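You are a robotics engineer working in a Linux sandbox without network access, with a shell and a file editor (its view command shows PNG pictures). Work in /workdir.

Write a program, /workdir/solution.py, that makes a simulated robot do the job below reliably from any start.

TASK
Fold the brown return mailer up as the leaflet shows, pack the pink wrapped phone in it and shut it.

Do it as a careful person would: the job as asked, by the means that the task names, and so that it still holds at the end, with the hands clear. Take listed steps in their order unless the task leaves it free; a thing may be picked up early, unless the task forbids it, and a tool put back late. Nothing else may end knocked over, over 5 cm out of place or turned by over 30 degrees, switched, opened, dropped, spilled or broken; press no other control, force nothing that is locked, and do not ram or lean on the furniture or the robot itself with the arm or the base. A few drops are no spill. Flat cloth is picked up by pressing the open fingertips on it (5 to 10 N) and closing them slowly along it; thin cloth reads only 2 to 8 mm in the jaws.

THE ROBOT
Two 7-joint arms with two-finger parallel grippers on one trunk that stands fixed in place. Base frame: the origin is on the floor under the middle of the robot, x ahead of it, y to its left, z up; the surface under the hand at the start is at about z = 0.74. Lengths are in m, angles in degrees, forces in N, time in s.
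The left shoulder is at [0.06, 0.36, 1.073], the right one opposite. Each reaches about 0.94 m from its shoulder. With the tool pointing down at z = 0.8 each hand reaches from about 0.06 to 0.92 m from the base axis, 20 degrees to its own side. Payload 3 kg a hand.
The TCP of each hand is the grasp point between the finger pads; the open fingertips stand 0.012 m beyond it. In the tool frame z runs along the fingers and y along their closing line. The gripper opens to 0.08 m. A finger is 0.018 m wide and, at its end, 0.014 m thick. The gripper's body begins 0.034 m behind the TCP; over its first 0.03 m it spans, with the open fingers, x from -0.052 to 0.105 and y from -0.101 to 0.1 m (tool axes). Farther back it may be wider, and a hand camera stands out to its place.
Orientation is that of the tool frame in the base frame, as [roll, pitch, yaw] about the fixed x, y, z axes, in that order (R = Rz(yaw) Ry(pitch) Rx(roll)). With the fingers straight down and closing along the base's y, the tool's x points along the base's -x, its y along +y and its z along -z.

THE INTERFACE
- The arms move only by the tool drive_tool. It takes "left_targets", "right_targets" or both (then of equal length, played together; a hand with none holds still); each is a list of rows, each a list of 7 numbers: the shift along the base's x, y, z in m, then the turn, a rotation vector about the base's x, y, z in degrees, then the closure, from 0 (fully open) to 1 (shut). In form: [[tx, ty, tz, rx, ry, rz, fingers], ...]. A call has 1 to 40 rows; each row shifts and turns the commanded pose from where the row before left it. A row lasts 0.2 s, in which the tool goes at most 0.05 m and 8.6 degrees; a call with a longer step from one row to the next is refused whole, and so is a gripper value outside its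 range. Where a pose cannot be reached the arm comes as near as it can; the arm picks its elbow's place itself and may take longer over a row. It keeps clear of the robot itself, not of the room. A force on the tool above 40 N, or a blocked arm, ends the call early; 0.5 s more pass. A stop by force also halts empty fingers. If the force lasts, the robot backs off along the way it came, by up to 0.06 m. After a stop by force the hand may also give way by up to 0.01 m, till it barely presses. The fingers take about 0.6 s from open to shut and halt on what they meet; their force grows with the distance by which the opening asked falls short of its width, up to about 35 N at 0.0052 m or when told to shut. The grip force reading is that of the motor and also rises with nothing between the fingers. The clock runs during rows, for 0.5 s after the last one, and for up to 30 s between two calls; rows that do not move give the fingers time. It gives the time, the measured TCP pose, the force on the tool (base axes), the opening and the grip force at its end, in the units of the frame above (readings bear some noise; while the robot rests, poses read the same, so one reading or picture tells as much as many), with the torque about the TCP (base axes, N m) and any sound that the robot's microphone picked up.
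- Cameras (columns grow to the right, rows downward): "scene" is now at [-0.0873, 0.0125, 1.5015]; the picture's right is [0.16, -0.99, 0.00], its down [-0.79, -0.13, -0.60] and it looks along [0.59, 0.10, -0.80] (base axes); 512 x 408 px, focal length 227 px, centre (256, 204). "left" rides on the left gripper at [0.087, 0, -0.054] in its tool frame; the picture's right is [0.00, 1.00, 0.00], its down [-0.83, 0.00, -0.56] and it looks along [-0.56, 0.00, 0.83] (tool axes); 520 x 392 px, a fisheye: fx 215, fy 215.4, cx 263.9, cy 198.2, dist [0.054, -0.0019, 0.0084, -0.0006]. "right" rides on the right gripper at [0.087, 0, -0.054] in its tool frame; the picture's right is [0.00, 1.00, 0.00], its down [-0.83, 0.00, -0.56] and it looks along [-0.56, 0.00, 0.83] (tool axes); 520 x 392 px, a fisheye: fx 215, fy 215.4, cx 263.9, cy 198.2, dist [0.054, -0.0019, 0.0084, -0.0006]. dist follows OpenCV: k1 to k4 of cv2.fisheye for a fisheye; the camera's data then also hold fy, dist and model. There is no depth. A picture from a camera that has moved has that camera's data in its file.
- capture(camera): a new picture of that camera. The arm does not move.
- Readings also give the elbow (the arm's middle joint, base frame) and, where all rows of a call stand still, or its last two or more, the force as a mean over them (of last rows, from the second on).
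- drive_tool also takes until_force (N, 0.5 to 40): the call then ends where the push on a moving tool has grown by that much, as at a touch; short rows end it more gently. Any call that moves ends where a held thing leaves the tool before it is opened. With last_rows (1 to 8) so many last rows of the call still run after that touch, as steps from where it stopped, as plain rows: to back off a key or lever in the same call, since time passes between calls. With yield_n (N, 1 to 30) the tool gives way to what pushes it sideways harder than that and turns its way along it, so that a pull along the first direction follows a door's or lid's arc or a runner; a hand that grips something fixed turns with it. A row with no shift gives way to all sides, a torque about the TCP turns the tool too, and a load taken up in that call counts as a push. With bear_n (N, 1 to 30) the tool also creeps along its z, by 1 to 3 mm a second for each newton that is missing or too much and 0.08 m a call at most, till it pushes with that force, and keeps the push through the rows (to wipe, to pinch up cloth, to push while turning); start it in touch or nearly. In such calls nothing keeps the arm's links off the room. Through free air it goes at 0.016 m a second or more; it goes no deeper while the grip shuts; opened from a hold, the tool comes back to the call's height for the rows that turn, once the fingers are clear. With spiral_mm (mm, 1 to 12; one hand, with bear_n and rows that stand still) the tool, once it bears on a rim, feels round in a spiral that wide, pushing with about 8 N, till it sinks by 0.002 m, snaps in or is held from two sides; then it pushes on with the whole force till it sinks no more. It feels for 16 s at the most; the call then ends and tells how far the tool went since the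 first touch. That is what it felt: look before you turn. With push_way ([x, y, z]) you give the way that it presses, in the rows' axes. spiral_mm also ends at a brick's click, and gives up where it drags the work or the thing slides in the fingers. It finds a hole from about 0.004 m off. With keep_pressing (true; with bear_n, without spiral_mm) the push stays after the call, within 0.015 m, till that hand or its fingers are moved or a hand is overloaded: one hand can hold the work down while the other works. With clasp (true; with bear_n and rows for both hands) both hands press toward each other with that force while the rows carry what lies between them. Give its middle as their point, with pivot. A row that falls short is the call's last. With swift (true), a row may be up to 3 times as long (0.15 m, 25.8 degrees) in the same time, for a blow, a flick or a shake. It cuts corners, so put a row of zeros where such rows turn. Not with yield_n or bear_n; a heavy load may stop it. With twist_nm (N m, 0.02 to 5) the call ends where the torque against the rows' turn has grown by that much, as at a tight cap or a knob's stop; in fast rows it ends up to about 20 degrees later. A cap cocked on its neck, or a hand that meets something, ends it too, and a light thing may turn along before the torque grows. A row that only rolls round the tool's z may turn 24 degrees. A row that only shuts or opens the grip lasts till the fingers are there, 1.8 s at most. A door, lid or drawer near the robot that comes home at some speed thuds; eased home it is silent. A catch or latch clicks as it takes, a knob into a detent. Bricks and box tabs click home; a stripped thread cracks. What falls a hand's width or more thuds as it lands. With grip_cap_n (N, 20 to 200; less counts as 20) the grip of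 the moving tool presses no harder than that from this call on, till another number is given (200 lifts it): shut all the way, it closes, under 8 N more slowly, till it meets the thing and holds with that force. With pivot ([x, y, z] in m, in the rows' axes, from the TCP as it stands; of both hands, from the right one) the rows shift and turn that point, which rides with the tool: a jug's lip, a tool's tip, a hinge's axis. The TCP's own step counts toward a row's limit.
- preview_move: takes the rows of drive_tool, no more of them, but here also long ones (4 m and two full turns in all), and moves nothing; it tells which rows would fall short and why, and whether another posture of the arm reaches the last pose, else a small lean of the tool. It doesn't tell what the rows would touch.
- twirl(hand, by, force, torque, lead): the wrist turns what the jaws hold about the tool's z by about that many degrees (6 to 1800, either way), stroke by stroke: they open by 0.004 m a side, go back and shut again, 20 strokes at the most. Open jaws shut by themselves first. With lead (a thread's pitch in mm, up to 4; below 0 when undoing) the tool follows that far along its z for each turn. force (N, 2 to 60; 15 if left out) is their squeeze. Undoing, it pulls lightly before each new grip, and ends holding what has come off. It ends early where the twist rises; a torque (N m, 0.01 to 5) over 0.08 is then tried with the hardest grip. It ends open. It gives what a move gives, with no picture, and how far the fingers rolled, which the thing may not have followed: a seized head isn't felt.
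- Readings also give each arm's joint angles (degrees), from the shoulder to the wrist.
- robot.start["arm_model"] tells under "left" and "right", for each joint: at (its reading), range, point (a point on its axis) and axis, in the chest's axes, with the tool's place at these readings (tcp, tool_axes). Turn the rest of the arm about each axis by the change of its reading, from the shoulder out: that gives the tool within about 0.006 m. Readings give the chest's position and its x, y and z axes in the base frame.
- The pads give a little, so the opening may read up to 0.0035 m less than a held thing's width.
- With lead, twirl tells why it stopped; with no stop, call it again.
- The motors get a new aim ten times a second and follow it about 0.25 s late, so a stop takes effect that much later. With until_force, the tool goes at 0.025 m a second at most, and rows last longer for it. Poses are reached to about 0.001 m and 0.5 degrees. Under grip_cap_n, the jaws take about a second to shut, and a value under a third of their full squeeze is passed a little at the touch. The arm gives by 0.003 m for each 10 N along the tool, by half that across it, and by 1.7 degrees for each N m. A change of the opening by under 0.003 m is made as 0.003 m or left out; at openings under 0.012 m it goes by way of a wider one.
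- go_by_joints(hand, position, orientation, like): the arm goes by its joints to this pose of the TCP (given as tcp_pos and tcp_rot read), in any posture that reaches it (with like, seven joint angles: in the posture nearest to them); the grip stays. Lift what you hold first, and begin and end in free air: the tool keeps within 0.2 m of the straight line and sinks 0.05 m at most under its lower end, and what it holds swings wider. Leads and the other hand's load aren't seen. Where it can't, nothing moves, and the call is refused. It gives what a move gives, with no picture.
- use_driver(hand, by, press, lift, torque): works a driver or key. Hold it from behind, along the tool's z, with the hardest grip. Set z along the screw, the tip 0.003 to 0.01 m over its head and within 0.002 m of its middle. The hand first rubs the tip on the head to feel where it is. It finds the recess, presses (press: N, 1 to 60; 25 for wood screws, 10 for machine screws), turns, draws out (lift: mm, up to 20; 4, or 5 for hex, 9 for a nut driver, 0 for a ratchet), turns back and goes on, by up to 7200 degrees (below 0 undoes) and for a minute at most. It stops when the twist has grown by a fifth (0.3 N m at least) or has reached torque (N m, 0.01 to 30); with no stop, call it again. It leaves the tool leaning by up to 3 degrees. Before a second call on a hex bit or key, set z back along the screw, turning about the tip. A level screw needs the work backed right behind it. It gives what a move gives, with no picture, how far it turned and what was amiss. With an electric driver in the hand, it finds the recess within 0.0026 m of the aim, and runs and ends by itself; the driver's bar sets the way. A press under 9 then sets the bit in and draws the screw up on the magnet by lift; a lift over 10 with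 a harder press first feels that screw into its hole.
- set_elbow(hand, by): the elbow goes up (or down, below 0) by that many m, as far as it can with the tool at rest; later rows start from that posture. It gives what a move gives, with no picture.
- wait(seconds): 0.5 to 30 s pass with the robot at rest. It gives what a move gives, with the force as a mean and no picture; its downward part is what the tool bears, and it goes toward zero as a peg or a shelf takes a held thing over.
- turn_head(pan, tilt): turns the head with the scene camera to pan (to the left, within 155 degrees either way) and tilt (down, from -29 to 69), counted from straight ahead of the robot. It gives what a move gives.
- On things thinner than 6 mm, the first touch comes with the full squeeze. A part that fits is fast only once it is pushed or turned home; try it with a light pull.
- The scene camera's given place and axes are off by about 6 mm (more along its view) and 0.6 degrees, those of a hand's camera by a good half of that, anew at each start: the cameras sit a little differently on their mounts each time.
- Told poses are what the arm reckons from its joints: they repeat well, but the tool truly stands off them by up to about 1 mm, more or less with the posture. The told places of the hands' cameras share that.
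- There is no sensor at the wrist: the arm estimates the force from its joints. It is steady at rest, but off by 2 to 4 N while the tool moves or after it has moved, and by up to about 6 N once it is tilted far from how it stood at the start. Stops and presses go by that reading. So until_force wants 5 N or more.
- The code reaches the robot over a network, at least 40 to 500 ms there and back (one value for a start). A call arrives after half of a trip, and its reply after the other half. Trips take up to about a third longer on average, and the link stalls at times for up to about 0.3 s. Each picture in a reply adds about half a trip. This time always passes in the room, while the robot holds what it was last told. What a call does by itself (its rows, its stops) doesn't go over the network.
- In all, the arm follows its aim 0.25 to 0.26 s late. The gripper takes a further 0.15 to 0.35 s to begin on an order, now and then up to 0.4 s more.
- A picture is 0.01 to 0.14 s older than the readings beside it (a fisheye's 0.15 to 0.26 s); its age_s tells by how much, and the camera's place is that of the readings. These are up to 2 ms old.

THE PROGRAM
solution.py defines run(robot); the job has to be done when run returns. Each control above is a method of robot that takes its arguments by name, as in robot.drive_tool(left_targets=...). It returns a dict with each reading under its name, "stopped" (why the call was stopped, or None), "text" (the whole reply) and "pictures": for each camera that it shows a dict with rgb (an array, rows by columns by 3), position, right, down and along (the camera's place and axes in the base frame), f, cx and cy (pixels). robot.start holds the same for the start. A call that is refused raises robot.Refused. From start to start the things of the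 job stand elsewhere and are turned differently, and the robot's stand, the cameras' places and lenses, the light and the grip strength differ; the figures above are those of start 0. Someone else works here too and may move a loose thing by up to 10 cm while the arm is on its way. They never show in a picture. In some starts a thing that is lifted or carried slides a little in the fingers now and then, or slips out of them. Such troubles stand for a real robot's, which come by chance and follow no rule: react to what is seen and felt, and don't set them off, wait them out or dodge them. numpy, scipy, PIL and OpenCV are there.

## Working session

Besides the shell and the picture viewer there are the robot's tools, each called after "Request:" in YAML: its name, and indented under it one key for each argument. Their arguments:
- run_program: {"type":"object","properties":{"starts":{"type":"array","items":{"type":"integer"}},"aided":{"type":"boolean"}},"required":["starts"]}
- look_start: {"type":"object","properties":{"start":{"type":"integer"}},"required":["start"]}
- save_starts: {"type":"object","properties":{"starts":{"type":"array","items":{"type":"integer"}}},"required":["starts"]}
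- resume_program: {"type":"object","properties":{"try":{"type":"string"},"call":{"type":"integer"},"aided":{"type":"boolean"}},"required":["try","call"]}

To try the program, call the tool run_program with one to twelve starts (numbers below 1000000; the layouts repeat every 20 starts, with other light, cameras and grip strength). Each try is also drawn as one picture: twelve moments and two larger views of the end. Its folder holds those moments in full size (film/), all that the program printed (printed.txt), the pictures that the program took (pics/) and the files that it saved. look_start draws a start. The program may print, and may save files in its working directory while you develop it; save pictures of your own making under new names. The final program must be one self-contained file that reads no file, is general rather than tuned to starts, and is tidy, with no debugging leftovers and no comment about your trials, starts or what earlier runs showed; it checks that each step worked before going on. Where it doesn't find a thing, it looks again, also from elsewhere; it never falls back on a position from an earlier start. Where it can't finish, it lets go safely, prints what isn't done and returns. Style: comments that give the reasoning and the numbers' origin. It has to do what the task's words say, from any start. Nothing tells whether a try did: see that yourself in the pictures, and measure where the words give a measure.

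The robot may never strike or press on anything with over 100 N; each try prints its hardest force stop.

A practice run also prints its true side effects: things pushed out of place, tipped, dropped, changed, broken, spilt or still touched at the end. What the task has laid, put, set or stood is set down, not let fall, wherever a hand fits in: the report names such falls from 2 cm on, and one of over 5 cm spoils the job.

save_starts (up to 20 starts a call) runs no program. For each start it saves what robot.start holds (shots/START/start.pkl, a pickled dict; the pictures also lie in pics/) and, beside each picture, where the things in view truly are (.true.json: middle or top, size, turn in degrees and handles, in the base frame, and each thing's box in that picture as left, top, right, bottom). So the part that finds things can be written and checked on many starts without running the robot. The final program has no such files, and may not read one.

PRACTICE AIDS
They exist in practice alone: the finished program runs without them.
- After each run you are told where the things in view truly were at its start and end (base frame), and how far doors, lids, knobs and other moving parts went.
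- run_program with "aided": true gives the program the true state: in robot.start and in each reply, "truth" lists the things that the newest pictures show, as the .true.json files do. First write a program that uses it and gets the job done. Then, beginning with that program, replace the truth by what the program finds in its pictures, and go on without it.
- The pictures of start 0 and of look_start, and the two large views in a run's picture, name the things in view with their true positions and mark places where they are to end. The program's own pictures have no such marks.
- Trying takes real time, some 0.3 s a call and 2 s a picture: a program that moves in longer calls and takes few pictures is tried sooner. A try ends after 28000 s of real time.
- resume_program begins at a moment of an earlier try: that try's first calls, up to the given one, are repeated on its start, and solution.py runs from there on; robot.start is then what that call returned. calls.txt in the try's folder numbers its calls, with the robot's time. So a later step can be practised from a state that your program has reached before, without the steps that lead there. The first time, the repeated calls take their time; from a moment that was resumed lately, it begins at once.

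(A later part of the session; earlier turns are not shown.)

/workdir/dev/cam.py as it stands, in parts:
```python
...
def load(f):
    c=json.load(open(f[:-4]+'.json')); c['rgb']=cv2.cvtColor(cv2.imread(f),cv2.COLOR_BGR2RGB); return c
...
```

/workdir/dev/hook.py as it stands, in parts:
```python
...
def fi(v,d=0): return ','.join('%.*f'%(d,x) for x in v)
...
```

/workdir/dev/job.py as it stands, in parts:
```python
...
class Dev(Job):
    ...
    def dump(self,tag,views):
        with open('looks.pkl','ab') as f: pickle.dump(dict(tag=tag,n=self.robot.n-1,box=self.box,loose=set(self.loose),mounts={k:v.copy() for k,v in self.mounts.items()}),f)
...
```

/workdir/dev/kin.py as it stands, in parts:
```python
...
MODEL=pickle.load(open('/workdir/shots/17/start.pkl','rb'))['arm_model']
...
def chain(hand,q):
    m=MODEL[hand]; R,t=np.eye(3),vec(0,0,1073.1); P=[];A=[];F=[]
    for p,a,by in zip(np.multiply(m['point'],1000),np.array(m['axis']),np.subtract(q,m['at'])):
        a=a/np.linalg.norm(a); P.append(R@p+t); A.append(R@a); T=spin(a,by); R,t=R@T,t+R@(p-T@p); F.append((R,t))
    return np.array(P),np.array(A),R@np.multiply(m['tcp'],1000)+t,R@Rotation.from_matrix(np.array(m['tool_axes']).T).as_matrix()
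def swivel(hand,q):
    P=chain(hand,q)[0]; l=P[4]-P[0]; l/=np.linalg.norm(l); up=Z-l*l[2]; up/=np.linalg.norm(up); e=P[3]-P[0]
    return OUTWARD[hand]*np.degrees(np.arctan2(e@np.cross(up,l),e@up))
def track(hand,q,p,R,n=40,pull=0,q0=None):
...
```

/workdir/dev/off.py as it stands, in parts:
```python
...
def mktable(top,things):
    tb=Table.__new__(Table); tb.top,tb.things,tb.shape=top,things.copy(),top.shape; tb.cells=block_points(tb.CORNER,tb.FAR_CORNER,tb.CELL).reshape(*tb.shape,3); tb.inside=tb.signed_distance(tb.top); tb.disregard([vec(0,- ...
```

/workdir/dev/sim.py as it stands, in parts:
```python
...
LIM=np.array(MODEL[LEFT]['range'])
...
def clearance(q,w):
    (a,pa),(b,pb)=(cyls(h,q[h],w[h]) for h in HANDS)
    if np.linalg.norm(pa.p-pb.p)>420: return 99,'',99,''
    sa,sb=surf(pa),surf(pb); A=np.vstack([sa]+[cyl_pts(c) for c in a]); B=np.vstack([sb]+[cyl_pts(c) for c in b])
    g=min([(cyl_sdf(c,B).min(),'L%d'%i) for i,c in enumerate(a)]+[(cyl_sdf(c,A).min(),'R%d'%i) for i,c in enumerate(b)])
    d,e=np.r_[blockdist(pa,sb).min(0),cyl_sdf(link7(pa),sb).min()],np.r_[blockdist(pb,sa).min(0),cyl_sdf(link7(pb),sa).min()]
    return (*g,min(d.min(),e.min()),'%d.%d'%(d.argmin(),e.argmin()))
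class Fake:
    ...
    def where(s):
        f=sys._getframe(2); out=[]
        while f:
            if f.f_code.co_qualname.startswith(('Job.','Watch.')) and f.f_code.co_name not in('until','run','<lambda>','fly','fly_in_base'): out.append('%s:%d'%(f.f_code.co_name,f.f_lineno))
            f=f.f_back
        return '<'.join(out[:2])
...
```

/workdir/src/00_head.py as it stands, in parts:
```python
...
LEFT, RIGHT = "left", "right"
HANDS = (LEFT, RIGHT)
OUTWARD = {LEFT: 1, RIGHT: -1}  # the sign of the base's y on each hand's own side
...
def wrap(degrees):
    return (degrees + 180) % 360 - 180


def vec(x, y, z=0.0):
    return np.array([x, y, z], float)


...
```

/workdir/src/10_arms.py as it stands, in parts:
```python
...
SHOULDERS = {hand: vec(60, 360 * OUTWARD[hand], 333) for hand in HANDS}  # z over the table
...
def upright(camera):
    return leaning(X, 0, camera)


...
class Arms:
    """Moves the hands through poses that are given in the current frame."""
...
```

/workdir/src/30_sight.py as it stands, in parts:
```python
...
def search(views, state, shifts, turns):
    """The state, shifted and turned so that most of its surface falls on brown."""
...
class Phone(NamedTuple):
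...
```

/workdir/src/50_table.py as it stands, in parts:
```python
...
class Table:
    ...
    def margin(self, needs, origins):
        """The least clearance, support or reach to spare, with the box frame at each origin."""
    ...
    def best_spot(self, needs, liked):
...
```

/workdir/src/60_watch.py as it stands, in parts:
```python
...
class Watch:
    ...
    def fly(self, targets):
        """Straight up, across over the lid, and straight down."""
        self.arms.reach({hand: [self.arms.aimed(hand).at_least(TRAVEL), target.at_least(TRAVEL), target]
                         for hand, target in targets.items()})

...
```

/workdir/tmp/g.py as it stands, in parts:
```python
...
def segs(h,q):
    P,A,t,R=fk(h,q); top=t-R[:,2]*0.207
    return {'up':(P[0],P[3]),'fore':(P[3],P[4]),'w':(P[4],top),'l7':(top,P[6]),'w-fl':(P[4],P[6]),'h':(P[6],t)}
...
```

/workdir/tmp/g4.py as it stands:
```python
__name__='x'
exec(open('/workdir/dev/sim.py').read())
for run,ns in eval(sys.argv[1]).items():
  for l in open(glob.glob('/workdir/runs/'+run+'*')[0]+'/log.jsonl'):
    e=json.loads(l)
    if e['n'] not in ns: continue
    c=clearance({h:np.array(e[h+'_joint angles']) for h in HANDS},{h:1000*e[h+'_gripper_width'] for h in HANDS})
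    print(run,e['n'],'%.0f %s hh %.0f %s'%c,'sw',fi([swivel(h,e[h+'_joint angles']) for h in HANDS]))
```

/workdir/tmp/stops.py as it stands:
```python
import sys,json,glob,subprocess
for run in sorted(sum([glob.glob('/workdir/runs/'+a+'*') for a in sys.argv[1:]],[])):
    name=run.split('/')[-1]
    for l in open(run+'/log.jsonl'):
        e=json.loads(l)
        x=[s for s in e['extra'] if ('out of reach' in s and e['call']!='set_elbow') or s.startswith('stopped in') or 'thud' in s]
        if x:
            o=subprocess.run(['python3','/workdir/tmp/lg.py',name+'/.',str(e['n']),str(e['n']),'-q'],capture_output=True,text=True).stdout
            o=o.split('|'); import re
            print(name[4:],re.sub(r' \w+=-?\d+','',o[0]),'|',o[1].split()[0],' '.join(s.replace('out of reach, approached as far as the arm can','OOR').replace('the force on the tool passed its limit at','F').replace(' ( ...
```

```bash
cd /workdir && ls runs/099_start3 | head -30; cat runs/099_start0/printed.txt | head -60; python3 tmp/stops.py 099_start0; python3 tmp/stops.py 099_start2
```

```text
calls.txt
film
film.png
log.jsonl
looks.pkl
pics
printed.txt
snap_113.pkl
snap_131.pkl
snap_152.pkl
snap_174.pkl
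snap_20.pkl
snap_218.pkl
snap_260.pkl
snap_288.pkl
snap_307.pkl
snap_327.pkl
snap_33.pkl
snap_349.pkl
snap_371.pkl
snap_393.pkl
snap_47.pkl
snap_67.pkl
snap_95.pkl
solution.py
  spots ['460,110', '465,150', '410,90'] tab 740.2,740.5
 2:n33 511,179,48   ; 2:n48 521,166,38   ; 2:n61 502,158,15   ; 2:n75 461,127,0   ; 2:n87 461,111,0   ; 3:n112 461,136,0   fwall=84/85; 4:n131 460,104,1  s0.79 fwall=92/85 bwall=83/84; 5:n149 480,149,-90   ; 5:n165 476,149,-90   ;Trying again to fold the ears in: a pose is out of reach
 6:n187 465,172,-98   Rfear=85/75 Rbear=69/61; 6:n205 465,172,-98   Rfear=90/88 Rbear=86/85; 7:n227 465,172,-98   Lfear=95/88 Lbear=85/84; 8:n276 462,172,-98  s0.73 ;Trying again to roll the side walls over: stopped in row 3 (right hand): the force on the tool passed its limit at 40 N (the readings are from after the stop); the commanded pose is now the measured one
 9:n303 460,173,-98   Ltop=81/56 Linn=115/26;Trying again to roll the side walls over: stopped in row 6 (left hand): the force on the tool passed its limit at 42 N (the readings are from after the stop); the commanded pose is now the measured one
 9:n324 458,171,-98   Ltop=2/64 Linn=69/4;Trying again to roll the side walls over: the mailer has been moved
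 9:n338 451,135,-105   Ltop=3/64 Linn=69/3; 9:n355 466,150,-90   Ltop=3/64 Linn=69/3;NOT DONE roll the side walls over it does not work after several tries
start0 177 driv 370 l:-100,7,16 F0,-4,25 w76 q-111,-36,140,141,81,18,-44 r:120,-24,26 F-3,2,2 w80 q55,33,-9,126,8,20,40   | 477,149,-90 right hand OOR: row 9 (row 9: the arm would meet the other arm; short by 0.005 m and 0.0 degrees)
start0 248 driv 524 l:-62,-53,38 F0,-0,2 w3 q-11,18,26,152,69,21,-153 r:86,-0,24 F-1,1,0 w21 q96,54,-48,111,59,44,21   | 464,173,-98 stopped in row 2 (right hand): the held thing left the tool
start0 249 driv 525 l:-62,-53,38 F1,1,2 w3 q-11,18,26,152,69,21,-153 r:86,1,24 F-2,2,2 w21 q96,54,-48,111,59,44,21   | 464,173,-98 stopped in row 2 (right hand): the held thing left the tool
start0 253 driv 530 l:-62,-53,38 F2,-0,2 w3 q-11,18,26,152,69,21,-153 r:89,0,25 F-3,2,0 w12 q96,53,-48,112,59,44,20   | 464,172,-98 stopped in row 2 (right hand): the held thing left the tool
start0 294 driv 612 l:-83,1,29 F-1,-1,2 w23 q72,34,-46,143,66,26,-40 r:62,-52,39 F-2,0,2 w3 q27,39,29,130,26,-9,-62   | 461,172,-98 stopped in row 3 (right hand): F 40 N
start0 314 driv 655 l:-88,1,52 F-2,-1,6 w37 q77,31,-52,146,57,26,-32 r:62,-52,39 F-1,3,2 w3 q27,39,28,130,23,-9,-59   | 460,171,-98 stopped in row 6 (left hand): F 42 N
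start2 110 driv 258 l:-30,145,208 F1,-0,-2 w70 q-34,-22,27,163,62,70,-143 r:-196,27,107 F1,0,-2 w72 q90,22,-12,128,-34,32,110   | 399,137,-2 right hand OOR: row 2 (row 2: the arm would meet the other arm; short by 0.038 m and 0.0 degrees)
start2 144 driv 328 l:-99,9,16 F0,-2,28 w76 q-114,-28,154,148,87,7,-44 r:120,-27,25 F1,2,-2 w80 q46,26,0,141,-13,12,59   | 408,111,-90 right hand OOR: row 9 (row 9: the arm would meet the other arm; short by 0.004 m and 0.0 degrees)
start2 163 driv 366 l:-99,8,16 F1,-3,26 w76 q-84,-45,124,149,99,31,-56 r:137,-21,25 F1,2,0 w80 q45,25,3,142,-19,12,76   | 395,133,-99 right hand OOR: row 7 (row 7: the arm would meet the other arm; short by 0.009 m and 0.0 degrees)
start2 199 driv 428 l:-101,7,16 F-1,-2,30 w76 q-100,-34,140,147,90,15,-43 r:117,-29,25 F1,1,-0 w80 q47,26,-0,139,-9,13,56   | 420,110,-90 right hand OOR: row 10 (row 10: the arm would meet the other arm; short by 0.009 m and 0.0 degrees)
```

View /workdir/runs/099_start3/film.png

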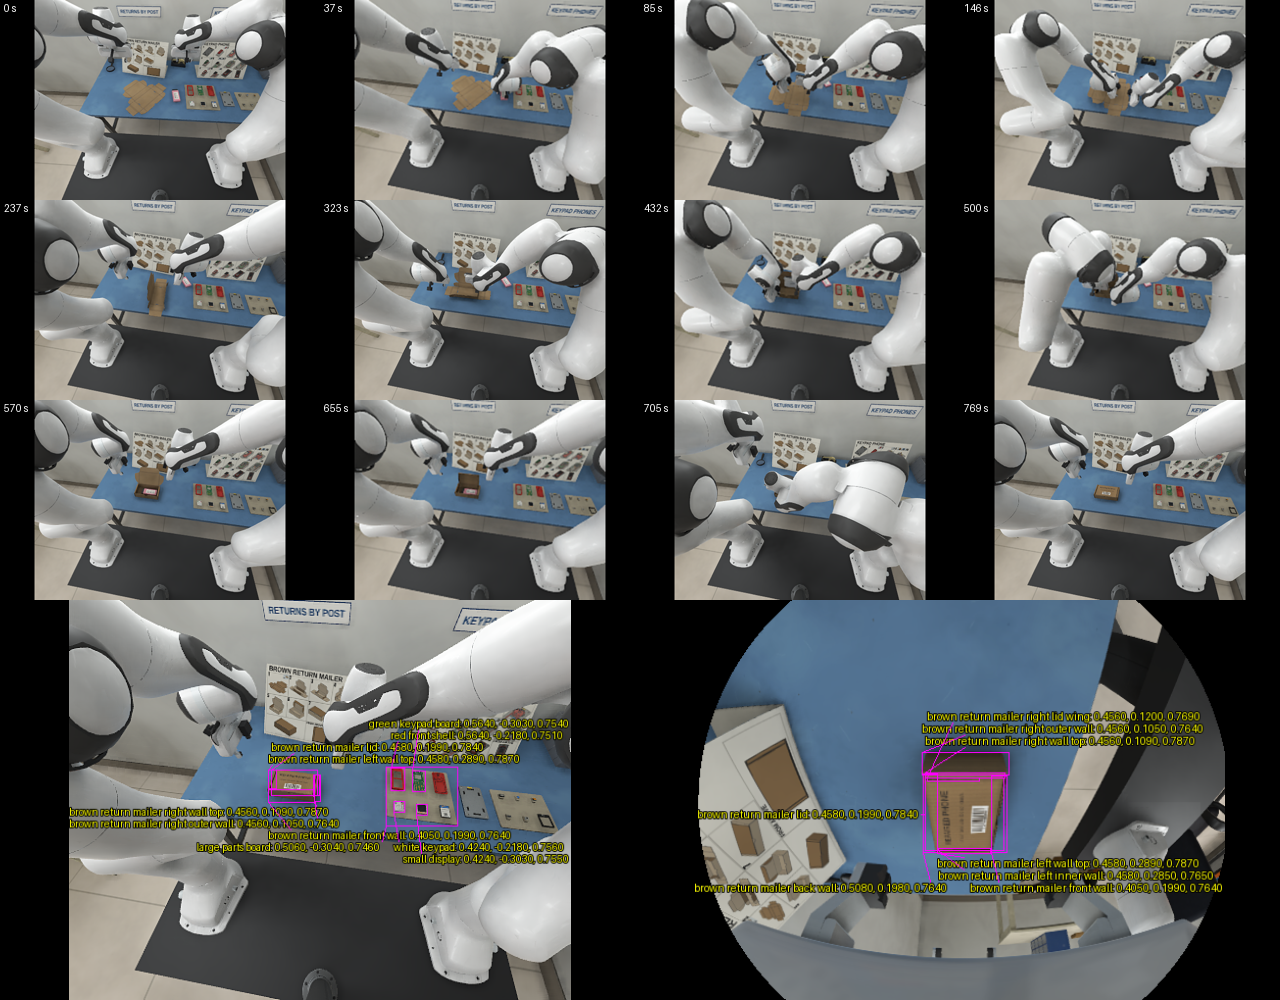

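```bash
cd /workdir && cat dev/kin.py; cat runs/099_start3/printed.txt; cat runs/099_start2/printed.txt; cat runs/099_start1/printed.txt
```

```text
import pickle
MODEL=pickle.load(open('/workdir/shots/17/start.pkl','rb'))['arm_model']
LIM=np.array(MODEL[LEFT]['range'])
def chain(hand,q):
    m=MODEL[hand]; R,t=np.eye(3),vec(0,0,1073.1); P=[];A=[];F=[]
    for p,a,by in zip(np.multiply(m['point'],1000),np.array(m['axis']),np.subtract(q,m['at'])):
        a=a/np.linalg.norm(a); P.append(R@p+t); A.append(R@a); T=spin(a,by); R,t=R@T,t+R@(p-T@p); F.append((R,t))
    return np.array(P),np.array(A),R@np.multiply(m['tcp'],1000)+t,R@Rotation.from_matrix(np.array(m['tool_axes']).T).as_matrix()
def swivel(hand,q):
    P=chain(hand,q)[0]; l=P[4]-P[0]; l/=np.linalg.norm(l); up=Z-l*l[2]; up/=np.linalg.norm(up); e=P[3]-P[0]
    return OUTWARD[hand]*np.degrees(np.arctan2(e@np.cross(up,l),e@up))
def track(hand,q,p,R,n=40,pull=0,q0=None):
    q=np.array(q,float); _,_,p0,R0=chain(hand,q); rv=Rotation.from_matrix(R@R0.T).as_rotvec()
    for s in list(np.linspace(0,1,n+1)[1:])+[1,1]:
        P,A,pc,Rc=chain(hand,q); J=np.vstack([np.cross(A,pc-P).T/1000,A.T])
        e=np.r_[(p0+(p-p0)*s-pc)/1000,Rotation.from_matrix(Rotation.from_rotvec(rv*s).as_matrix()@R0@Rc.T).as_rotvec()]
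        free=np.ones(7,bool); dq=np.zeros(7)
        for _ in range(3):
            Jf=J[:,free]; dq[free]=np.degrees(Jf.T@np.linalg.solve(Jf@Jf.T+1e-4*np.eye(6),e-J[:,~free]@np.radians(dq[~free])))
            c=np.clip(q+dq,LIM[:,0]+1,LIM[:,1]-1); over=(np.abs(c-q-dq)>1e-9)&free
            if not over.any(): break
            dq[over]=(c-q)[over]; free&=~over
        q=np.clip(q+dq*min(1,20/np.abs(dq).max().clip(1e-9)),LIM[:,0]+1,LIM[:,1]-1)
    return q
  spots ['460,110', '465,200', '420,120'] tab 739.9,739.9
 2:n33 469,141,-39   ; 2:n47 460,111,0   ;Trying again to raise the front wall: stopped in row 15 (right hand): the force on the tool passed its limit at 40 N (the readings are from after the stop); the commanded pose is now the measured one
 3:n67 460,111,0   fwall=2/1; 3:n95 460,134,0   fwall=88/88; 4:n113 459,106,0  s0.79 bwall=85/86; 5:n131 472,200,-90   ; 6:n152 472,200,-90   Rfear=89/85 Rbear=85/86; 7:n174 472,200,-90   Lfear=95/87 Lbear=91/86; 8:n218 471,199,-90   ; 9:n260 470,199,-90   ;Trying again to pack the phone: a pose is out of reach
 10:n288 469,198,-91   ; 11:n307 473,201,-95   Rtop=96/84 Rwing=102/104; 12:n327 477,197,-91   tuck=57/60 Rtop=96/84 Lwing=105/104; 13:n349 466,197,-91   lid=74/73 Rtop=96/84 Rwing=89/104 Lwing=89/103; 13:n371 456,198,-91   lid=73/73 Rtop=96/84 Rwing=89/104 Lwing=89/103; 13:n393 458,199,-91   lid=83/91 Rtop=96/84 Lwing=91/103;DONE
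  spots ['400,110', '405,110', '380,-10'] tab 739.7,740.0
 2:n34 411,101,-28   ; 2:n48 400,111,-0   ; 3:n69 400,145,-2   fwall=69/71 Rfear=24/0 Lfear=20/0; 3:n94 400,164,-2   fwall=88/87; 4:n114 399,137,-2   bwall=88/88; 5:n132 407,111,-91   ;Trying again to fold the ears in: a pose is out of reach
 6:n154 395,133,-99  s0.71 Rfear=85/76 Rbear=60/57;Trying again to fold the ears in: a pose is out of reach
 6:n173 392,145,-103   Rfear=85/76 Rbear=64/57; 6:n191 419,111,-90   Rfear=85/76 Rbear=63/57;Trying again to fold the ears in: a pose is out of reach
 6:n209 407,130,-99   Rfear=88/81 Rbear=65/57;NOT DONE fold the ears in it does not work after several tries
Trying again to find the mailer and the phone: stopped in row 2 (left hand): the arm was blocked (arm near the other arm); the commanded pose is now the measured one
  spots ['470,110', '465,60', '410,90'] tab 740.0,740.0
 2:n49 461,94,118  s0.79 ;  look failed the mailer is not to be seen where it should be
NOT DONE slide the blank to a free spot the mailer is not to be seen where it should be
```

```bash
cd /workdir && export OMP_NUM_THREADS=1 && cat > tmp/spots.py <<'E'
exec(open('/workdir/dev/off.py').read())
import inspect,re
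T=pickle.load(open('/workdir/tmp/tables.pkl','rb'))
src=open('/workdir/src/70_job.py').read(); line=re.search(r'liked = (.*)',src).group(1)
out={}
for n,(top,things,state,phone) in sorted(T.items()):
    tb=mktable(top,things); sp=[];ms=[]
    for needs,place in eval(line):
        try: o=tb.best_spot(needs,place); ms.append(tb.margin(needs,o[None])[0]); sp.append(tuple(int(v) for v in o[:2]))
        except Snag: sp.append(None); ms.append(-99)
    out[n]=sp; print(n,sp,fi(ms),'phone',fi(phone[0][:2]),int(phone[1]))
pickle.dump(out,open('/workdir/tmp/spots.pkl','wb'))
E
python3 tmp/spots.py
```

```text
0 [(470, 110), (465, 150), (420, 100)] 30,25,27 phone 455,-95 -7
1 [(470, 110), (465, 60), (410, 90)] 30,45,30 phone 529,-228 158
2 [(410, 130), (405, 100), (360, 0)] 25,25,11 phone 456,-101 1
3 [(460, 110), (465, 190), (430, 110)] 25,25,27 phone 502,-94 8
4 [(460, 110), (485, 140), (430, 90)] 25,25,45 phone 482,-133 158
5 [(440, 110), (435, 80), (380, 70)] 32,25,27 phone 368,-133 164
6 [(450, 110), (435, 150), (390, 90)] 50,25,28 phone 407,-130 29
7 [(440, 110), (445, 150), (370, 90)] 29,25,24 phone 508,-70 84
8 [(460, 110), (465, 140), (420, 90)] 25,30,28 phone 614,-53 10
9 [(450, 110), (465, 90), (400, 90)] 65,25,33 phone 456,-147 -18
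10 [(430, 110), (425, 60), (360, 90)] 25,25,18 phone 396,-156 -97
11 [(450, 110), (465, 60), (390, 90)] 55,35,33 phone 513,-213 150
12 [(470, 110), (465, 60), (430, 90)] 25,40,65 phone 404,-122 -21
13 [(460, 110), (465, 100), (410, 90)] 25,25,29 phone 400,-144 35
14 [(400, 110), (395, 90), (350, 100)] 25,25,4 phone 460,-82 -178
15 [(490, 160), (515, 140), (460, 140)] 28,25,14 phone 818,-62 150
16 [(450, 110), (465, 140), (420, 90)] 60,30,28 phone 369,44 97
17 [(450, 110), (465, 90), (420, 90)] 30,25,30 phone 539,-114 156
18 [(520, 190), (455, 260), None] 28,18,-99 phone 801,-131 -29
19 [(410, 110), (405, 110), (390, 10)] 27,25,15 phone 436,-154 120
```

```bash
cd /workdir && export OMP_NUM_THREADS=1 && (python3 dev/sim.py "[[(410,130),(405,100),(360,0)],[(460,110),(465,190),(430,110)],[(470,110),(465,60),(410,90)]]" > tmp/a.txt & python3 dev/sim.py "[[(400,110),(395,90),(350,100)],[(490,160),(515,140),(460,140)],[(520,190),(455,260),(455,260)]]" > tmp/b.txt; wait); cat tmp/a.txt tmp/b.txt; grep -n "def fold_ears" src/70_job.py; wc -l src/0*.py src/[1-6]*.py | tail -1
```

```text
[(410, 130), (405, 100), (360, 0)]
SNAG pack the phone a hand cannot reach its place
  look_out:1196 SHORT l 71; l q6=-32
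  raise_front:1556 gap 18 L3
  raise_front:1557 gap 15 L3
  raise_back:1579 r q7=118
  raise_back:1586 r q7=118; gap 17 R3
  press_wall:1567<raise_back:1588 r q7=116
  fold_ears:1603 l q4=173
  fold_ears:1605 l q3=163
  fold_ears:1619 l q3=163; SHORT l 10; gap 15 L0
  fold_ears:1621 l q3=163; gap -1 L0
  fold_ears:1623 l q3=163; gap 1 L0
  fold_ears:1624 l q4=173
  fold_side:1638 l q4=171
t411 l:sw6>27 r85/78(raise_back:1579) r-82/105(fold_ears:1603) l-65/64(fold_side:1638) r:sw5>23 l:sw2>23 l128/150(pack:1708) l:sw4>28
[(460, 110), (465, 190), (430, 110)]
  look_out:1196 l q3=163
  raise_front:1556 gap 18 L3
  raise_front:1557 gap 15 L3
  raise_back:1582 r q7=118
  raise_back:1586 r q7=117; gap 17 R3
  press_wall:1567<raise_back:1588 r q7=115
  fold_ears:1624 SHORT l 3
  set_phone_down:1492<lay_phone:1486 gap 19 R3
  pack:1719 gap 10 R3
  pack:1723 l q4=171
  close:1776 gap 18 R3; hh 2 1.2
  close:1782 gap 18 R3
t531 l:sw9>27 r79/55(raise_back:1579) r:sw6>24 l:sw2>26 l104/128(pack:1708) l:sw6>30 l162/111(fold_wing:1731)
[(470, 110), (465, 60), (410, 90)]
  look_out:1196 l q4=172
  raise_front:1556 gap 18 L3
  raise_front:1557 gap 15 L3
  raise_back:1582 r q7=118
  raise_back:1586 r q7=117; gap 17 R3
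  press_wall:1567<raise_back:1588 r q7=115
  close:1776 gap 18 R3; hh 2 1.2
  close:1782 gap 18 R3
t538 l:sw10>28 r76/50(raise_back:1579) r-87/87(fold_ears:1603) l-79/107(fold_side:1638) r:sw5>23 l:sw2>23 l99/136(pack:1708) l:sw7>28
[(400, 110), (395, 90), (350, 100)]
SNAG pack the phone a hand cannot reach its place
  look_out:1196 SHORT l 93; l q6=-32
  raise_front:1556 gap 18 L3
  raise_front:1557 gap 15 L3
  raise_back:1579 r q7=118
  raise_back:1586 r q7=118; gap 17 R3
  press_wall:1567<raise_back:1588 r q7=116
  fold_ears:1603 l q4=173
  fold_ears:1605 l q3=163
  fold_ears:1619 l q3=163; SHORT l 12; gap 15 L0
  fold_ears:1621 l q3=163; gap -1 L0
  fold_ears:1623 l q3=163; gap 0 L0
  fold_ears:1624 l q3=162; SHORT l 37
  fold_side:1638 l q4=172
  pack:1723 SHORT l 14; l q6=-32
t409 l:sw6>27 r90/99(raise_back:1579) r-80/108(fold_ears:1603) l111/174(fold_side:1638) r:sw5>17 l:sw2>23 l124/160(pack:1708) l:sw4>28
[(490, 160), (515, 140), (460, 140)]
  look_out:1196 l q3=163
  raise_front:1556 gap 18 L3
  raise_front:1557 gap 15 L3
  raise_back:1586 gap 17 R3
  lay_phone:1475<pack:1718 gap 18 R3
  pack:1719 gap 5 R3
  close:1776 gap 18 R3; hh 2 1.2
  close:1782 gap 18 R3
t528 l:sw10>28 r:sw5>26 l:sw1>25 l:sw9>30 l162/82(fold_wing:1731)
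[(520, 190), (455, 260), (455, 260)]
Trying again to fold the lid's wings: a hand cannot reach its place
SNAG fold the lid's wings a hand cannot reach its place
  look_out:1196 SHORT r 1131; l q1=-163; r q4=7
  raise_front:1556 gap 18 L3
  raise_front:1557 gap 15 L3
  raise_back:1586 gap 17 R3
  lay_phone:1475<pack:1718 gap 18 R3
  pack:1719 gap 5 R3
  fold_wing:1731 SHORT r 42
  let_go:1401 SHORT r 18
t479 l:sw11>29 l105/121(fold_side:1638) r:sw6>27 l:sw1>25 l105/124(pack:1708) l:sw5>29 l149/76(fold_wing:1731)
266:    def fold_ears(self, side):
 1328 total
```

```bash
cd /workdir && export OMP_NUM_THREADS=1 && cat dev/sim2.py; python3 tmp/g4.py "{'099_start0':[177,195,217],'099_start2':[144,163,199],'099_start3':[142,164]}"
```

```text
# per-step posture study: records each step's poses in the box frame from its approach on
__name__='x'
exec(open('/workdir/dev/sim.py').read())
class Rec(Fake):
    def __init__(s):
        s.P={h:(vec(500,300*OUTWARD[h],1040),upright(-X)) for h in HANDS}; s.w={h:80. for h in HANDS}; s.t=0; s.segs=[]; s.on=False; s.start=dict(s.reply(),arm_model=MODEL)
    def reply(s):
        d=dict(t=s.t,stopped=None,text='click')
        for h in HANDS: d.update({h+'_tcp_pos':list(s.P[h][0]/1000),h+'_tcp_rot':list(Rotation.from_matrix(s.P[h][1]).as_euler('xyz',degrees=True)),h+'_gripper_width':s.w[h]/1000,h+'_ft_force':np.zeros(3),h+'_joint angles':[0,0,ARM_ROLL,0,0,0,0]})
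        return d
    def drive_tool(s,**kw):
        rows={h:kw[h+'_targets'] for h in HANDS if h+'_targets' in kw}; wh=s.where()
        for i in range(len(next(iter(rows.values())))):
            for h in rows:
                r=rows[h][i]; p,R=s.P[h]; s.P[h]=p+np.multiply(r[:3],1000),Rotation.from_rotvec(r[3:6],degrees=True).as_matrix()@R; s.w[h]=80*(1-r[6])
            if s.on: s.segs[-1][1].append((wh,dict(s.P),dict(s.w)))
        return s.reply()
class Sim2(Sim):
    def look(s): s.robot.on=False; super().look()
    def approach(s,t):
        s.fly({h:p.at_least(TRAVEL) for h,p in t.items()}); r=s.robot; r.segs.append((sys._getframe(1).f_code.co_name,[('start',dict(r.P),dict(r.w))])); r.on=True; s.fly(t)
def record(spots,phone=Phone(vec(630,-180),210)):
    global JOB
    r=Rec(); JOB=Sim2(r,[vec(*o) for o in spots],phone); JOB.run(); return r.segs
def solve(hand,p,R,sw):
    a=p-SHOULDERS[hand]; inward=-OUTWARD[hand]*np.degrees(np.arctan2(a[1],a[0])); best=None
    def res(q):
        _,_,pc,Rc=chain(hand,q); return np.r_[pc-p,200*(Rc-R).ravel(),3*(q[2]-sw)]
    for g in ([inward-sw,0,sw,140,0,40,0],[inward-sw,0,sw,140,0,40,-120],[inward-sw,0,sw,140,80,40,-120],[inward-sw,0,sw,140,-80,40,60]):
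        o=least_squares(res,g,bounds=LIM.T,max_nfev=40)
        sc=(o.cost>1,np.abs(o.x[[0,2,4]]-[inward-sw,sw,0]).sum())
        if best is None or sc<best[0]: best=sc,o.x
    return None if best[0][0] else best[1]
def flow(hand,seg,sw):
    q=solve(hand,*seg[0][1][hand],sw)
    if q is None: return None
    Q=[]; err=0; last=None
    for wh,P,w in seg:
        p,R=P[hand]
        if last is None or np.abs(p-last[0]).max()>1e-6 or np.abs(R-last[1]).max()>1e-6:
            q=track(hand,q,p,R,n=1); _,_,pc,Rc=chain(hand,q); err=max(err,np.linalg.norm(pc-p),2*np.degrees(Rotation.from_matrix(Rc@R.T).magnitude()))
        last=p,R; Q.append(q)
    Q=np.array(Q); M=np.minimum(Q-LIM[:,0],LIM[:,1]-Q).min(0); M[3]*=2
    return Q,('%d@%.0f'%(M.argmin()+1,M.min()) if M.min()<20 else 'ok')+('!%.0f'%err if err>2 else '')
def gaps(seg,QL,QR):
    g=h=(99,'')
    for i in range(0,len(seg),3):
        c=clearance({LEFT:QL[i],RIGHT:QR[i]},seg[i][2]); g=min(g,(c[0],c[1]+' '+seg[i][0].split('<')[0])); h=min(h,(c[2],c[3]+' '+seg[i][0].split('<')[0]))
    return g,h
def study(spots,names,sws=(-20,0,20,40,60,80),pairs=None):
    for name,seg in record(spots):
        if not any(name.startswith(n) for n in names): continue
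        F={h:{sw:flow(h,seg,sw) for sw in sws} for h in HANDS}
        print(name,'L',*[F[LEFT][s] and F[LEFT][s][1] for s in sws],'| R',*[F[RIGHT][s] and F[RIGHT][s][1] for s in sws],end=' | gap ')
        for a,b in pairs or zip(sws,sws):
            if F[LEFT][a] and F[RIGHT][b]: g,h=gaps(seg,F[LEFT][a][0],F[RIGHT][b][0]); print('%.0f%s'%(g[0],g[1][:2]),end=' ')
            else: print('-',end=' ')
        print('hh %.0f %s'%h,flush=True)
099_start0 177 5 L0 hh 16 0.0 sw -23,-5
099_start0 195 130 L3 hh 72 0.0 sw 2,-3
099_start0 217 131 R3 hh 73 0.0 sw 0,3
099_start2 144 5 L0 hh 15 0.0 sw -13,0
099_start2 163 30 R3 hh 33 0.0 sw -38,1
099_start2 199 4 L0 hh 14 0.0 sw -22,-0
099_start3 142 133 L3 hh 75 0.1 sw 6,-7
099_start3 164 131 R3 hh 73 0.0 sw 1,2
```

```bash
cd /workdir && export OMP_NUM_THREADS=1 && cat > tmp/g5.py <<'E'
__name__='x'
exec(open('/workdir/dev/sim.py').read())
for run in sys.argv[1:]:
  last=None
  for l in open(glob.glob('/workdir/runs/'+run+'*')[0]+'/log.jsonl'):
    e=json.loads(l)
    if 'left_tcp_pos' not in e: continue
    sw=[swivel(h,e[h+'_joint angles']) for h in HANDS]
    if e['call'] in('set_elbow',): print(run,e['n'],e['call'],fi(last),'->',fi(sw),'q',fi(e['left_joint angles']),'|',fi(e['right_joint angles']))
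    last=sw
E
python3 tmp/g5.py 099_start0 099_start3; python3 tmp/g4.py "{'099_start0':[248,294,314]}"; python3 -c "
import pickle,numpy as np
np.set_printoptions(precision=3,suppress=True)
M=pickle.load(open('shots/17/start.pkl','rb'))['arm_model']
for h in M: print(h,{k:np.array(v).tolist() for k,v in M[h].items() if k in('at','axis','point')})"
```

```text
099_start0 44 set_elbow -65,6 -> -7,6 q -146,-16,153,153,30,15,-112 | 28,27,12,129,-12,25,-40
099_start0 92 set_elbow 13,6 -> 26,6 q -45,32,54,149,-8,9,-77 | 29,29,13,123,-7,27,45
099_start0 107 set_elbow 26,33 -> 8,33 q -4,19,25,144,55,18,-123 | -20,44,48,139,-42,-3,-32
099_start0 108 set_elbow 8,33 -> 8,20 q -4,19,25,144,55,18,-123 | 3,29,43,133,77,8,-128
099_start0 182 set_elbow -29,-2 -> -9,-2 q -21,-15,38,154,13,31,6 | 58,8,-13,127,-1,44,45
099_start0 201 set_elbow -3,-7 -> -3,-7 q -44,-4,50,160,14,15,-14 | 81,12,-38,144,-17,18,68
099_start0 223 set_elbow 1,2 -> 1,2 q -46,2,46,159,16,4,-25 | 37,13,10,136,-19,28,71
099_start0 243 set_elbow 8,8 -> 8,-26 q -11,18,26,152,69,20,-152 | 91,36,-46,136,86,32,-19
099_start0 272 set_elbow 3,-30 -> 3,-12 q -12,8,23,155,61,28,-146 | 88,18,-43,133,21,36,38
099_start0 290 set_elbow 2,18 -> -25,18 q 47,34,-50,139,69,43,-68 | 28,39,29,129,26,-9,-62
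099_start0 299 set_elbow -28,4 -> -16,4 q 140,19,-124,149,23,44,-10 | 15,7,39,138,30,14,-57
099_start0 312 set_elbow 1,18 -> -24,18 q 45,32,-48,140,68,41,-67 | 27,39,29,130,22,-10,-59
099_start0 319 set_elbow -29,5 -> -16,5 q 140,19,-124,149,20,44,-7 | 13,7,42,138,28,13,-56
099_start0 320 set_elbow -16,5 -> -16,5 q 140,19,-124,149,20,44,-7 | 13,7,42,138,28,13,-56
099_start0 334 set_elbow -1,1 -> -1,1 q -26,-6,7,142,29,60,-135 | 3,1,52,143,41,14,-66
099_start3 54 set_elbow 9,6 -> 25,6 q -44,31,54,149,-5,9,-80 | 29,29,13,123,-7,26,46
099_start3 62 set_elbow 25,36 -> 8,36 q -124,11,137,149,26,36,-97 | -60,36,92,146,-31,25,-36
099_start3 63 set_elbow 8,36 -> 8,13 q -124,11,137,149,26,36,-97 | -68,14,105,147,21,22,-73
099_start3 74 set_elbow 9,6 -> 25,6 q -44,30,54,149,-5,10,-79 | 29,29,13,123,-6,26,46
099_start3 90 set_elbow 25,34 -> 14,34 q -21,22,40,146,41,13,-113 | -21,45,49,139,-42,-2,-33
099_start3 91 set_elbow 14,34 -> 14,16 q -21,22,40,146,41,13,-112 | 8,27,37,133,79,12,-128
099_start3 148 set_elbow -7,-12 -> -7,-12 q -49,-8,54,162,22,16,-15 | 82,19,-39,137,1,17,45
099_start3 170 set_elbow -1,2 -> -1,2 q -42,-1,40,162,25,3,-26 | 40,17,6,129,-16,29,59
099_start3 189 set_elbow 8,6 -> 8,23 q -14,17,27,153,77,18,-154 | -9,39,38,132,-44,13,64
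099_start3 214 set_elbow 3,18 -> 3,5 q -15,7,25,157,68,25,-146 | 28,19,16,126,-8,37,49
099_start3 231 set_elbow 2,19 -> -25,19 q 46,32,-51,143,71,42,-67 | 26,41,28,124,17,-3,-63
099_start3 256 set_elbow -21,18 -> -11,18 q 102,11,-100,155,23,29,-18 | 20,34,33,130,17,-0,-63
099_start3 267 set_elbow 5,6 -> 27,6 q -56,31,59,156,55,12,-147 | 11,12,31,125,5,37,-53
099_start3 284 set_elbow -29,14 -> -7,14 q -22,-20,19,158,54,57,-132 | 31,30,29,98,-16,57,-24
099_start3 303 set_elbow 2,21 -> 2,10 q -13,4,37,135,2,40,-69 | 9,27,21,126,103,51,-153
099_start3 345 set_elbow 11,-31 -> 11,-12 q -18,18,36,134,-11,43,-65 | 88,32,-24,116,-32,28,98
099_start3 367 set_elbow 12,-23 -> 7,-23 q -8,15,27,136,-4,42,-69 | 106,37,-40,118,-10,24,84
099_start3 389 set_elbow 9,-26 -> 9,-9 q -18,15,37,138,-8,41,-65 | 85,30,-18,117,-37,30,102
099_start0 248 25 R0 hh 19 2.0 sw 8,-37
099_start0 294 22 L0 hh 17 0.2 sw -25,19
099_start0 314 27 L0 hh 20 0.2 sw -24,18
left {'at': [5.2, -24.61, 7.22, 143.59, 3.46, 60.87, 10.08], 'point': [[0.06, 0.36, 0.0], [0.06, 0.36, 0.0], [-0.071, 0.3719, 0.2873], [0.0021, 0.3549, 0.3214], [0.371, 0.2842, 0.2065], [0.371, 0.2842, 0.2065], [0.4577, 0.2687, 0.0995]], 'axis': [[0.0, 0.0, -1.0], [0.0905, 0.9959, 0.0], [0.4147, -0.0377, -0.9092], [0.2036, 0.9777, 0.0523], [-0.8601, 0.1531, 0.4865], [0.175, 0.9846, -0.0004], [-0.0003, 0.0004, 1.0]]}
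right {'at': [13.02, -5.33, 5.14, 140.43, 0.67, 44.91, 17.63], 'point': [[0.06, -0.36, 0.0], [0.06, -0.36, 0.0], [0.0314, -0.3666, 0.3146], [0.1094, -0.341, 0.3223], [0.423, -0.2401, 0.1084], [0.423, -0.2401, 0.1084], [0.5068, -0.2134, 0.0013]], 'axis': [[0.0, 0.0, 1.0], [-0.2253, 0.9743, 0.0], [-0.0905, -0.0209, 0.9957], [-0.3114, 0.9503, -0.0083], [0.6723, 0.2141, -0.7086], [-0.3035, 0.9528, -0.0001], [-0.0006, -0.0003, -1.0]]}
```

```bash
cd /workdir && export OMP_NUM_THREADS=1 && cat > dev/sim3.py <<'E'
# per-step posture study: the swivel is set at the hover pose that ends each approach
__name__='x'
exec(open('/workdir/dev/sim.py').read())
class Rec(Fake):
    def __init__(s):
        s.P={h:(vec(500,300*OUTWARD[h],1040),upright(-X)) for h in HANDS}; s.w={h:80. for h in HANDS}; s.t=0; s.segs=[]; s.on=False; s.start=dict(s.reply(),arm_model=MODEL)
    def reply(s):
        d=dict(t=s.t,stopped=None,text='click')
        for h in HANDS: d.update({h+'_tcp_pos':list(s.P[h][0]/1000),h+'_tcp_rot':list(Rotation.from_matrix(s.P[h][1]).as_euler('xyz',degrees=True)),h+'_gripper_width':s.w[h]/1000,h+'_ft_force':np.zeros(3),h+'_joint angles':[0,0,0,0,0,0,0]})
        return d
    def drive_tool(s,**kw):
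        rows={h:kw[h+'_targets'] for h in HANDS if h+'_targets' in kw}; wh=s.where()
        for i in range(len(next(iter(rows.values())))):
            for h in rows:
                r=rows[h][i]; p,R=s.P[h]; s.P[h]=p+np.multiply(r[:3],1000),Rotation.from_rotvec(r[3:6],degrees=True).as_matrix()@R; s.w[h]=80*(1-r[6])
            if s.on: s.segs[-1][1].append((wh,dict(s.P),dict(s.w)))
        return s.reply()
    def set_elbow(s,hand,by): return s.reply()
Arms.set_posture=lambda s,*a,**k:None
class Sim2(Sim):
    def look(s): s.robot.on=False; super().look()
    def approach(s,t,*a,**k):
        s.fly(t); r=s.robot; r.segs.append((sys._getframe(1).f_code.co_name,[('start',dict(r.P),dict(r.w))])); r.on=True
def record(spots,phone=Phone(vec(500,-130),210)):
    global JOB
    r=Rec(); JOB=Sim2(r,[vec(*o) for o in spots],phone); JOB.run(); return r.segs
def solve(hand,p,R,sw):
    a=p-SHOULDERS[hand]; inward=-OUTWARD[hand]*np.degrees(np.arctan2(a[1],a[0])); best=None
    def res(q):
        _,_,pc,Rc=chain(hand,q); return np.r_[pc-p,200*(Rc-R).ravel(),3*wrap(swivel(hand,q)-sw)]
    k=50*np.sign(sw+.1)
    for g in ([inward-k,20,k,140,0,40,0],[inward-k,20,k,140,0,40,-120],[inward-k,20,k,140,80,40,-120],[inward-k,20,k,140,-80,40,60]):
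        o=least_squares(res,g,bounds=LIM.T,max_nfev=40); q=o.x
        if abs(q[2])>100: q=np.r_[wrap(q[0]+180),-q[1],wrap(q[2]+180),q[3:]]
        sc=(o.cost>1,abs(q[4]))
        if best is None or sc<best[0]: best=sc,q
        if not sc[0] and sc[1]<90: break
    return None if best[0][0] else best[1]
def flow(hand,seg,sw):
    q=solve(hand,*seg[0][1][hand],sw)
    if q is None: return None
    Q=[]; err=0; last=None
    for wh,P,w in seg:
        p,R=P[hand]
        if last is None or np.abs(p-last[0]).max()>1e-6 or np.abs(R-last[1]).max()>1e-6:
            q=track(hand,q,p,R,n=1); _,_,pc,Rc=chain(hand,q); err=max(err,np.linalg.norm(pc-p),2*np.degrees(Rotation.from_matrix(Rc@R.T).magnitude()))
        last=p,R; Q.append(q)
    Q=np.array(Q); M=np.minimum(Q-LIM[:,0],LIM[:,1]-Q).min(0); M[3]*=2
    return Q,('%d@%.0f'%(M.argmin()+1,M.min()) if M.min()<12 else 'ok')+('!%.0f'%err if err>2 else '')
def gaps(seg,QL,QR):
    g=h=(99,''); last=None
    for i in range(len(seg)):
        now=np.r_[seg[i][1][LEFT][0],seg[i][1][RIGHT][0],QL[i]*3,QR[i]*3]
        if np.linalg.norm(now[:3]-now[3:6])>330 or last is not None and np.abs(now-last).max()<12: continue
        last=now
        c=clearance({LEFT:QL[i],RIGHT:QR[i]},seg[i][2]); g=min(g,(c[0],c[1]+' '+seg[i][0].split('<')[0])); h=min(h,(c[2],c[3]+' '+seg[i][0].split('<')[0]))
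    return g,h
def study(spots,names,sws=(-30,-15,0,15,30,45),grid=True):
    for name,seg in record(spots):
        if not any(name.startswith(n) for n in names): continue
        F={h:{sw:flow(h,seg,sw) for sw in sws} for h in HANDS}
        print(spots[1] if name in('fold_ears','fold_side','pack','turn') else spots[0] if 'raise' in name else spots[2],name,'L',*[F[LEFT][s] and F[LEFT][s][1] for s in sws],'| R',*[F[RIGHT][s] and F[RIGHT][s][1] for s in sws])
        if grid: print('   ',' / '.join(' '.join('%.0f'%gaps(seg,F[LEFT][a][0],F[RIGHT][b][0])[0][0] if F[LEFT][a] and F[RIGHT][b] else '-' for b in sws) for a in sws),flush=True)
for a in sys.argv[1:]: exec(a)
E
time (python3 dev/sim3.py "for o in (400,100),(465,60): study([(450,110),o,(430,90)],['fold_ears'])" > tmp/a.txt & python3 dev/sim3.py "for o in (465,190),(515,140): study([(450,110),o,(430,90)],['fold_ears'])" > tmp/b.txt; wait); cat tmp/a.txt tmp/b.txt
```

```text
(400, 100) fold_ears L 4@11 4@9!3 4@2 4@11!9 ok ok | R 1@1 1@1 ok 4@2 6@1 6@1
    -20 -20 -1 -1 -1 -1 / -1 -1 -1 -1 -1 -1 / 67 67 67 67 67 67 / 67 67 67 67 67 67 / 67 67 67 67 67 67 / 67 67 67 67 67 67
(400, 100) fold_ears L 4@6!27 4@2!25 None 4@2!23 4@2 4@2 | R ok ok ok ok ok ok
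    -44 -13 31 31 31 31 / 41 61 67 67 67 67 / - - - - - - / -41 -19 31 31 31 31 / 41 61 67 67 67 67 / 41 61 67 67 67 67
(465, 60) fold_ears L ok ok!3 ok ok!7 ok ok | R ok ok ok ok ok 7@1
    -44 -44 6 6 6 6 / -45 -45 26 26 26 26 / 23 27 67 67 67 67 / 46 53 67 67 67 67 / 46 53 67 67 67 67 / 46 53 67 67 67 67
(465, 60) fold_ears L ok 3@1 ok 1@1!3 ok!4 ok | R ok ok ok ok ok ok
    -42 -37 24 24 24 24 / -45 -35 27 27 27 27 / 3 29 67 67 67 67 / 37 50 67 67 67 67 / 37 50 67 67 67 67 / 37 50 67 67 67 67
(465, 190) fold_ears L ok ok!3 ok ok!6 ok ok | R ok ok ok 6@8 7@2 7@1
    -7 -7 -2 -2 -2 -2 / -7 -3 -3 -3 -3 -3 / 13 27 61 61 61 61 / 67 67 67 67 67 67 / 67 67 67 67 67 67 / 67 67 67 67 67 67
(465, 190) fold_ears L ok!9 3@1!7 ok!5 3@1!11 ok!4 ok | R ok ok ok ok ok ok
    -6 23 23 23 23 23 / -10 22 26 26 26 26 / -5 23 67 67 67 67 / 59 67 67 67 67 67 / 59 67 67 67 67 67 / 59 67 67 67 67 67
(515, 140) fold_ears L ok ok ok ok ok ok | R ok ok ok ok ok 7@1
    -30 -6 -2 -2 -2 -2 / -39 -14 3 3 3 3 / 8 24 67 67 67 67 / 67 67 67 67 67 67 / 67 67 67 67 67 67 / 67 67 67 67 67 67
(515, 140) fold_ears L ok ok ok ok ok ok | R ok ok ok ok ok ok
    -31 -0 23 23 23 23 / -39 -9 23 23 23 23 / -4 24 67 67 67 67 / 48 67 67 67 67 67 / 48 67 67 67 67 67 / 48 67 67 67 67 67
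real	1m27.782s
user	2m48.434s
sys	0m0.271s
```

```bash
cd /workdir && export OMP_NUM_THREADS=1 && time (python3 dev/sim3.py "for o in (400,100),(465,60),(465,190),(515,140),(455,260): study([(450,110),o,(430,90)],['fold_side'],(0,15,30,45))" "for o in (400,110),(470,110),(520,190): study([o,(465,90),(430,90)],['raise'],(0,15,30,45))"  > tmp/a.txt & python3 dev/sim3.py "for o,p in ((400,100),(360,0)),((395,90),(350,100)),((465,60),(430,90)),((465,190),(430,110)),((515,140),(460,140)): study([(450,110),o,p],['pack','fold_wing','close'],(0,15,30,45))" > tmp/b.txt; wait); cat tmp/a.txt tmp/b.txt
```

```text
(400, 100) fold_side L 4@5 5@1!50 None 4@4!2 | R ok ok ok 5@1!167
    30 1 30 30 / 30 30 30 30 / - - - - / 30 30 30 30
(400, 100) fold_side L ok 1@1!16 4@9 ok | R ok ok 6@9!9 ok
    16 30 30 30 / 25 30 30 30 / 29 30 30 30 / 24 30 30 30
(465, 60) fold_side L ok 1@1 ok ok | R ok ok ok ok
    28 -27 -25 30 / 1 -39 -37 30 / 30 30 30 30 / 30 30 30 30
(465, 60) fold_side L ok ok ok ok | R ok ok ok ok
    -11 24 30 30 / 25 30 30 30 / 30 30 30 30 / 30 30 30 30
(465, 190) fold_side L ok ok!31 ok ok | R ok ok!38 ok ok
    30 30 30 30 / 30 30 30 30 / 30 30 30 30 / 30 30 30 30
(465, 190) fold_side L ok ok ok ok | R ok ok ok ok
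    -23 30 30 30 / 9 30 30 30 / 15 31 31 31 / 26 30 30 30
(515, 140) fold_side L ok ok ok ok | R ok ok ok ok
    26 30 30 30 / -0 30 30 30 / 30 30 30 30 / 30 30 30 30
(515, 140) fold_side L ok ok ok ok | R ok ok ok ok
    -29 30 30 30 / -1 30 30 30 / 8 30 30 30 / 25 30 30 30
(455, 260) fold_side L ok ok ok ok | R ok ok ok ok
    30 30 30 30 / 17 30 30 30 / 24 30 30 30 / 30 30 30 30
(455, 260) fold_side L ok ok ok ok | R ok ok ok ok
    -7 30 30 30 / 26 31 31 31 / 31 31 31 31 / 31 31 31 31
(400, 110) raise_front L ok ok ok ok | R ok 6@4!5 ok ok
    -21 -21 -21 -21 / -20 -20 -20 -20 / 15 15 15 15 / 15 15 15 15
(400, 110) raise_back L ok 4@7 4@4 4@7 | R 7@1 None None None
    17 - - - / 17 - - - / 17 - - - / 17 - - -
(470, 110) raise_front L ok ok ok ok | R ok ok ok ok
    -20 -20 -20 -20 / -12 -12 -12 -12 / 15 15 15 15 / 15 15 15 15
(470, 110) raise_back L ok ok ok ok | R 7@2 7@1 None None
    17 17 - - / 17 17 - - / 17 17 - - / 17 17 - -
(520, 190) raise_front L ok ok ok ok | R ok ok ok ok
    -20 -20 -20 -20 / -12 -12 -12 -12 / 15 15 15 15 / 15 15 15 15
(520, 190) raise_back L ok ok ok ok | R ok 7@6 7@2 7@1
    17 17 17 17 / 17 17 17 17 / 17 17 17 17 / 17 17 17 17
(400, 100) pack L 4@2!9 1@1!6 6@1!11 4@3!29 | R 4@12 ok 1@1 ok
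    25 9 25 25 / 25 7 25 25 / 14 9 14 14 / 25 25 25 25
(360, 0) fold_wing L ok ok ok ok | R ok ok ok ok
    27 27 27 27 / 27 27 27 27 / 27 27 27 27 / 27 27 27 27
(360, 0) fold_wing L ok ok ok ok | R ok ok ok ok
    27 27 27 27 / 27 27 27 27 / 27 27 27 27 / 27 27 27 27
(360, 0) close L ok ok ok ok!5 | R 7@1!6 7@1!16 7@1!16 7@1!16
    18 18 18 18 / 18 18 18 18 / 18 18 18 18 / 18 18 18 18
(395, 90) pack L 4@2!49 4@2!81 4@2!81 6@1 | R 4@9 4@11 1@1 ok
    25 11 25 25 / 25 10 25 25 / 25 11 25 25 / 25 25 25 25
(350, 100) fold_wing L ok ok ok ok | R ok ok ok ok
    27 27 27 30 / 27 27 27 30 / 27 27 27 30 / 27 27 27 30
(350, 100) fold_wing L ok ok ok ok | R ok ok ok ok
    27 27 27 27 / 27 27 27 27 / 27 27 27 27 / 27 27 27 27
(350, 100) close L ok ok ok 1@3 | R 7@1 7@1 7@1 7@1
    18 18 18 18 / 18 18 18 18 / 18 18 18 18 / 18 18 18 18
(465, 60) pack L 4@11 4@6 4@5 6@1 | R ok 3@12 ok ok
    18 -8 18 18 / 25 -8 25 25 / 3 -25 3 3 / 25 25 25 25
(430, 90) fold_wing L ok ok ok ok | R ok ok ok ok
    27 27 27 27 / 27 27 27 27 / 27 27 27 27 / 27 27 27 27
(430, 90) fold_wing L ok ok ok ok | R ok ok ok ok
    27 27 27 27 / 27 27 27 27 / 27 27 27 27 / 27 27 27 27
(430, 90) close L ok ok ok 1@5!5 | R 7@4 7@1 7@1 7@1!6
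    18 18 18 18 / 18 18 18 18 / 18 18 18 18 / 18 18 18 18
(465, 190) pack L 4@10 4@5 4@3 4@5 | R ok ok ok ok
    23 23 23 23 / 11 11 11 11 / 7 7 7 7 / 25 25 25 25
(430, 110) fold_wing L ok ok ok ok | R ok ok ok ok
    27 27 27 27 / 27 27 27 27 / 27 27 27 27 / 27 27 27 27
(430, 110) fold_wing L ok ok ok ok | R ok ok ok ok
    27 27 27 27 / 27 27 27 27 / 27 27 27 27 / 27 27 27 27
(430, 110) close L ok ok ok 1@8!2 | R 7@7 7@1 7@1 7@1
    18 18 18 18 / 18 18 18 18 / 18 18 18 18 / 18 18 18 18
(515, 140) pack L ok ok ok ok | R ok ok ok ok
    16 16 16 16 / 6 6 6 6 / 15 16 16 16 / 25 25 25 25
(460, 140) fold_wing L ok ok ok ok | R ok ok ok ok
    27 27 27 27 / 27 27 27 27 / 27 27 27 27 / 27 27 27 27
(460, 140) fold_wing L ok ok ok ok | R ok ok ok ok
    27 27 27 27 / 27 27 27 27 / 27 27 27 27 / 27 27 27 27
(460, 140) close L ok ok ok 1@10 | R ok 7@3 7@1 7@1
    18 18 18 18 / 18 18 18 18 / 18 18 18 18 / 18 18 18 18
real	2m19.900s
user	4m10.086s
sys	0m0.199s
```

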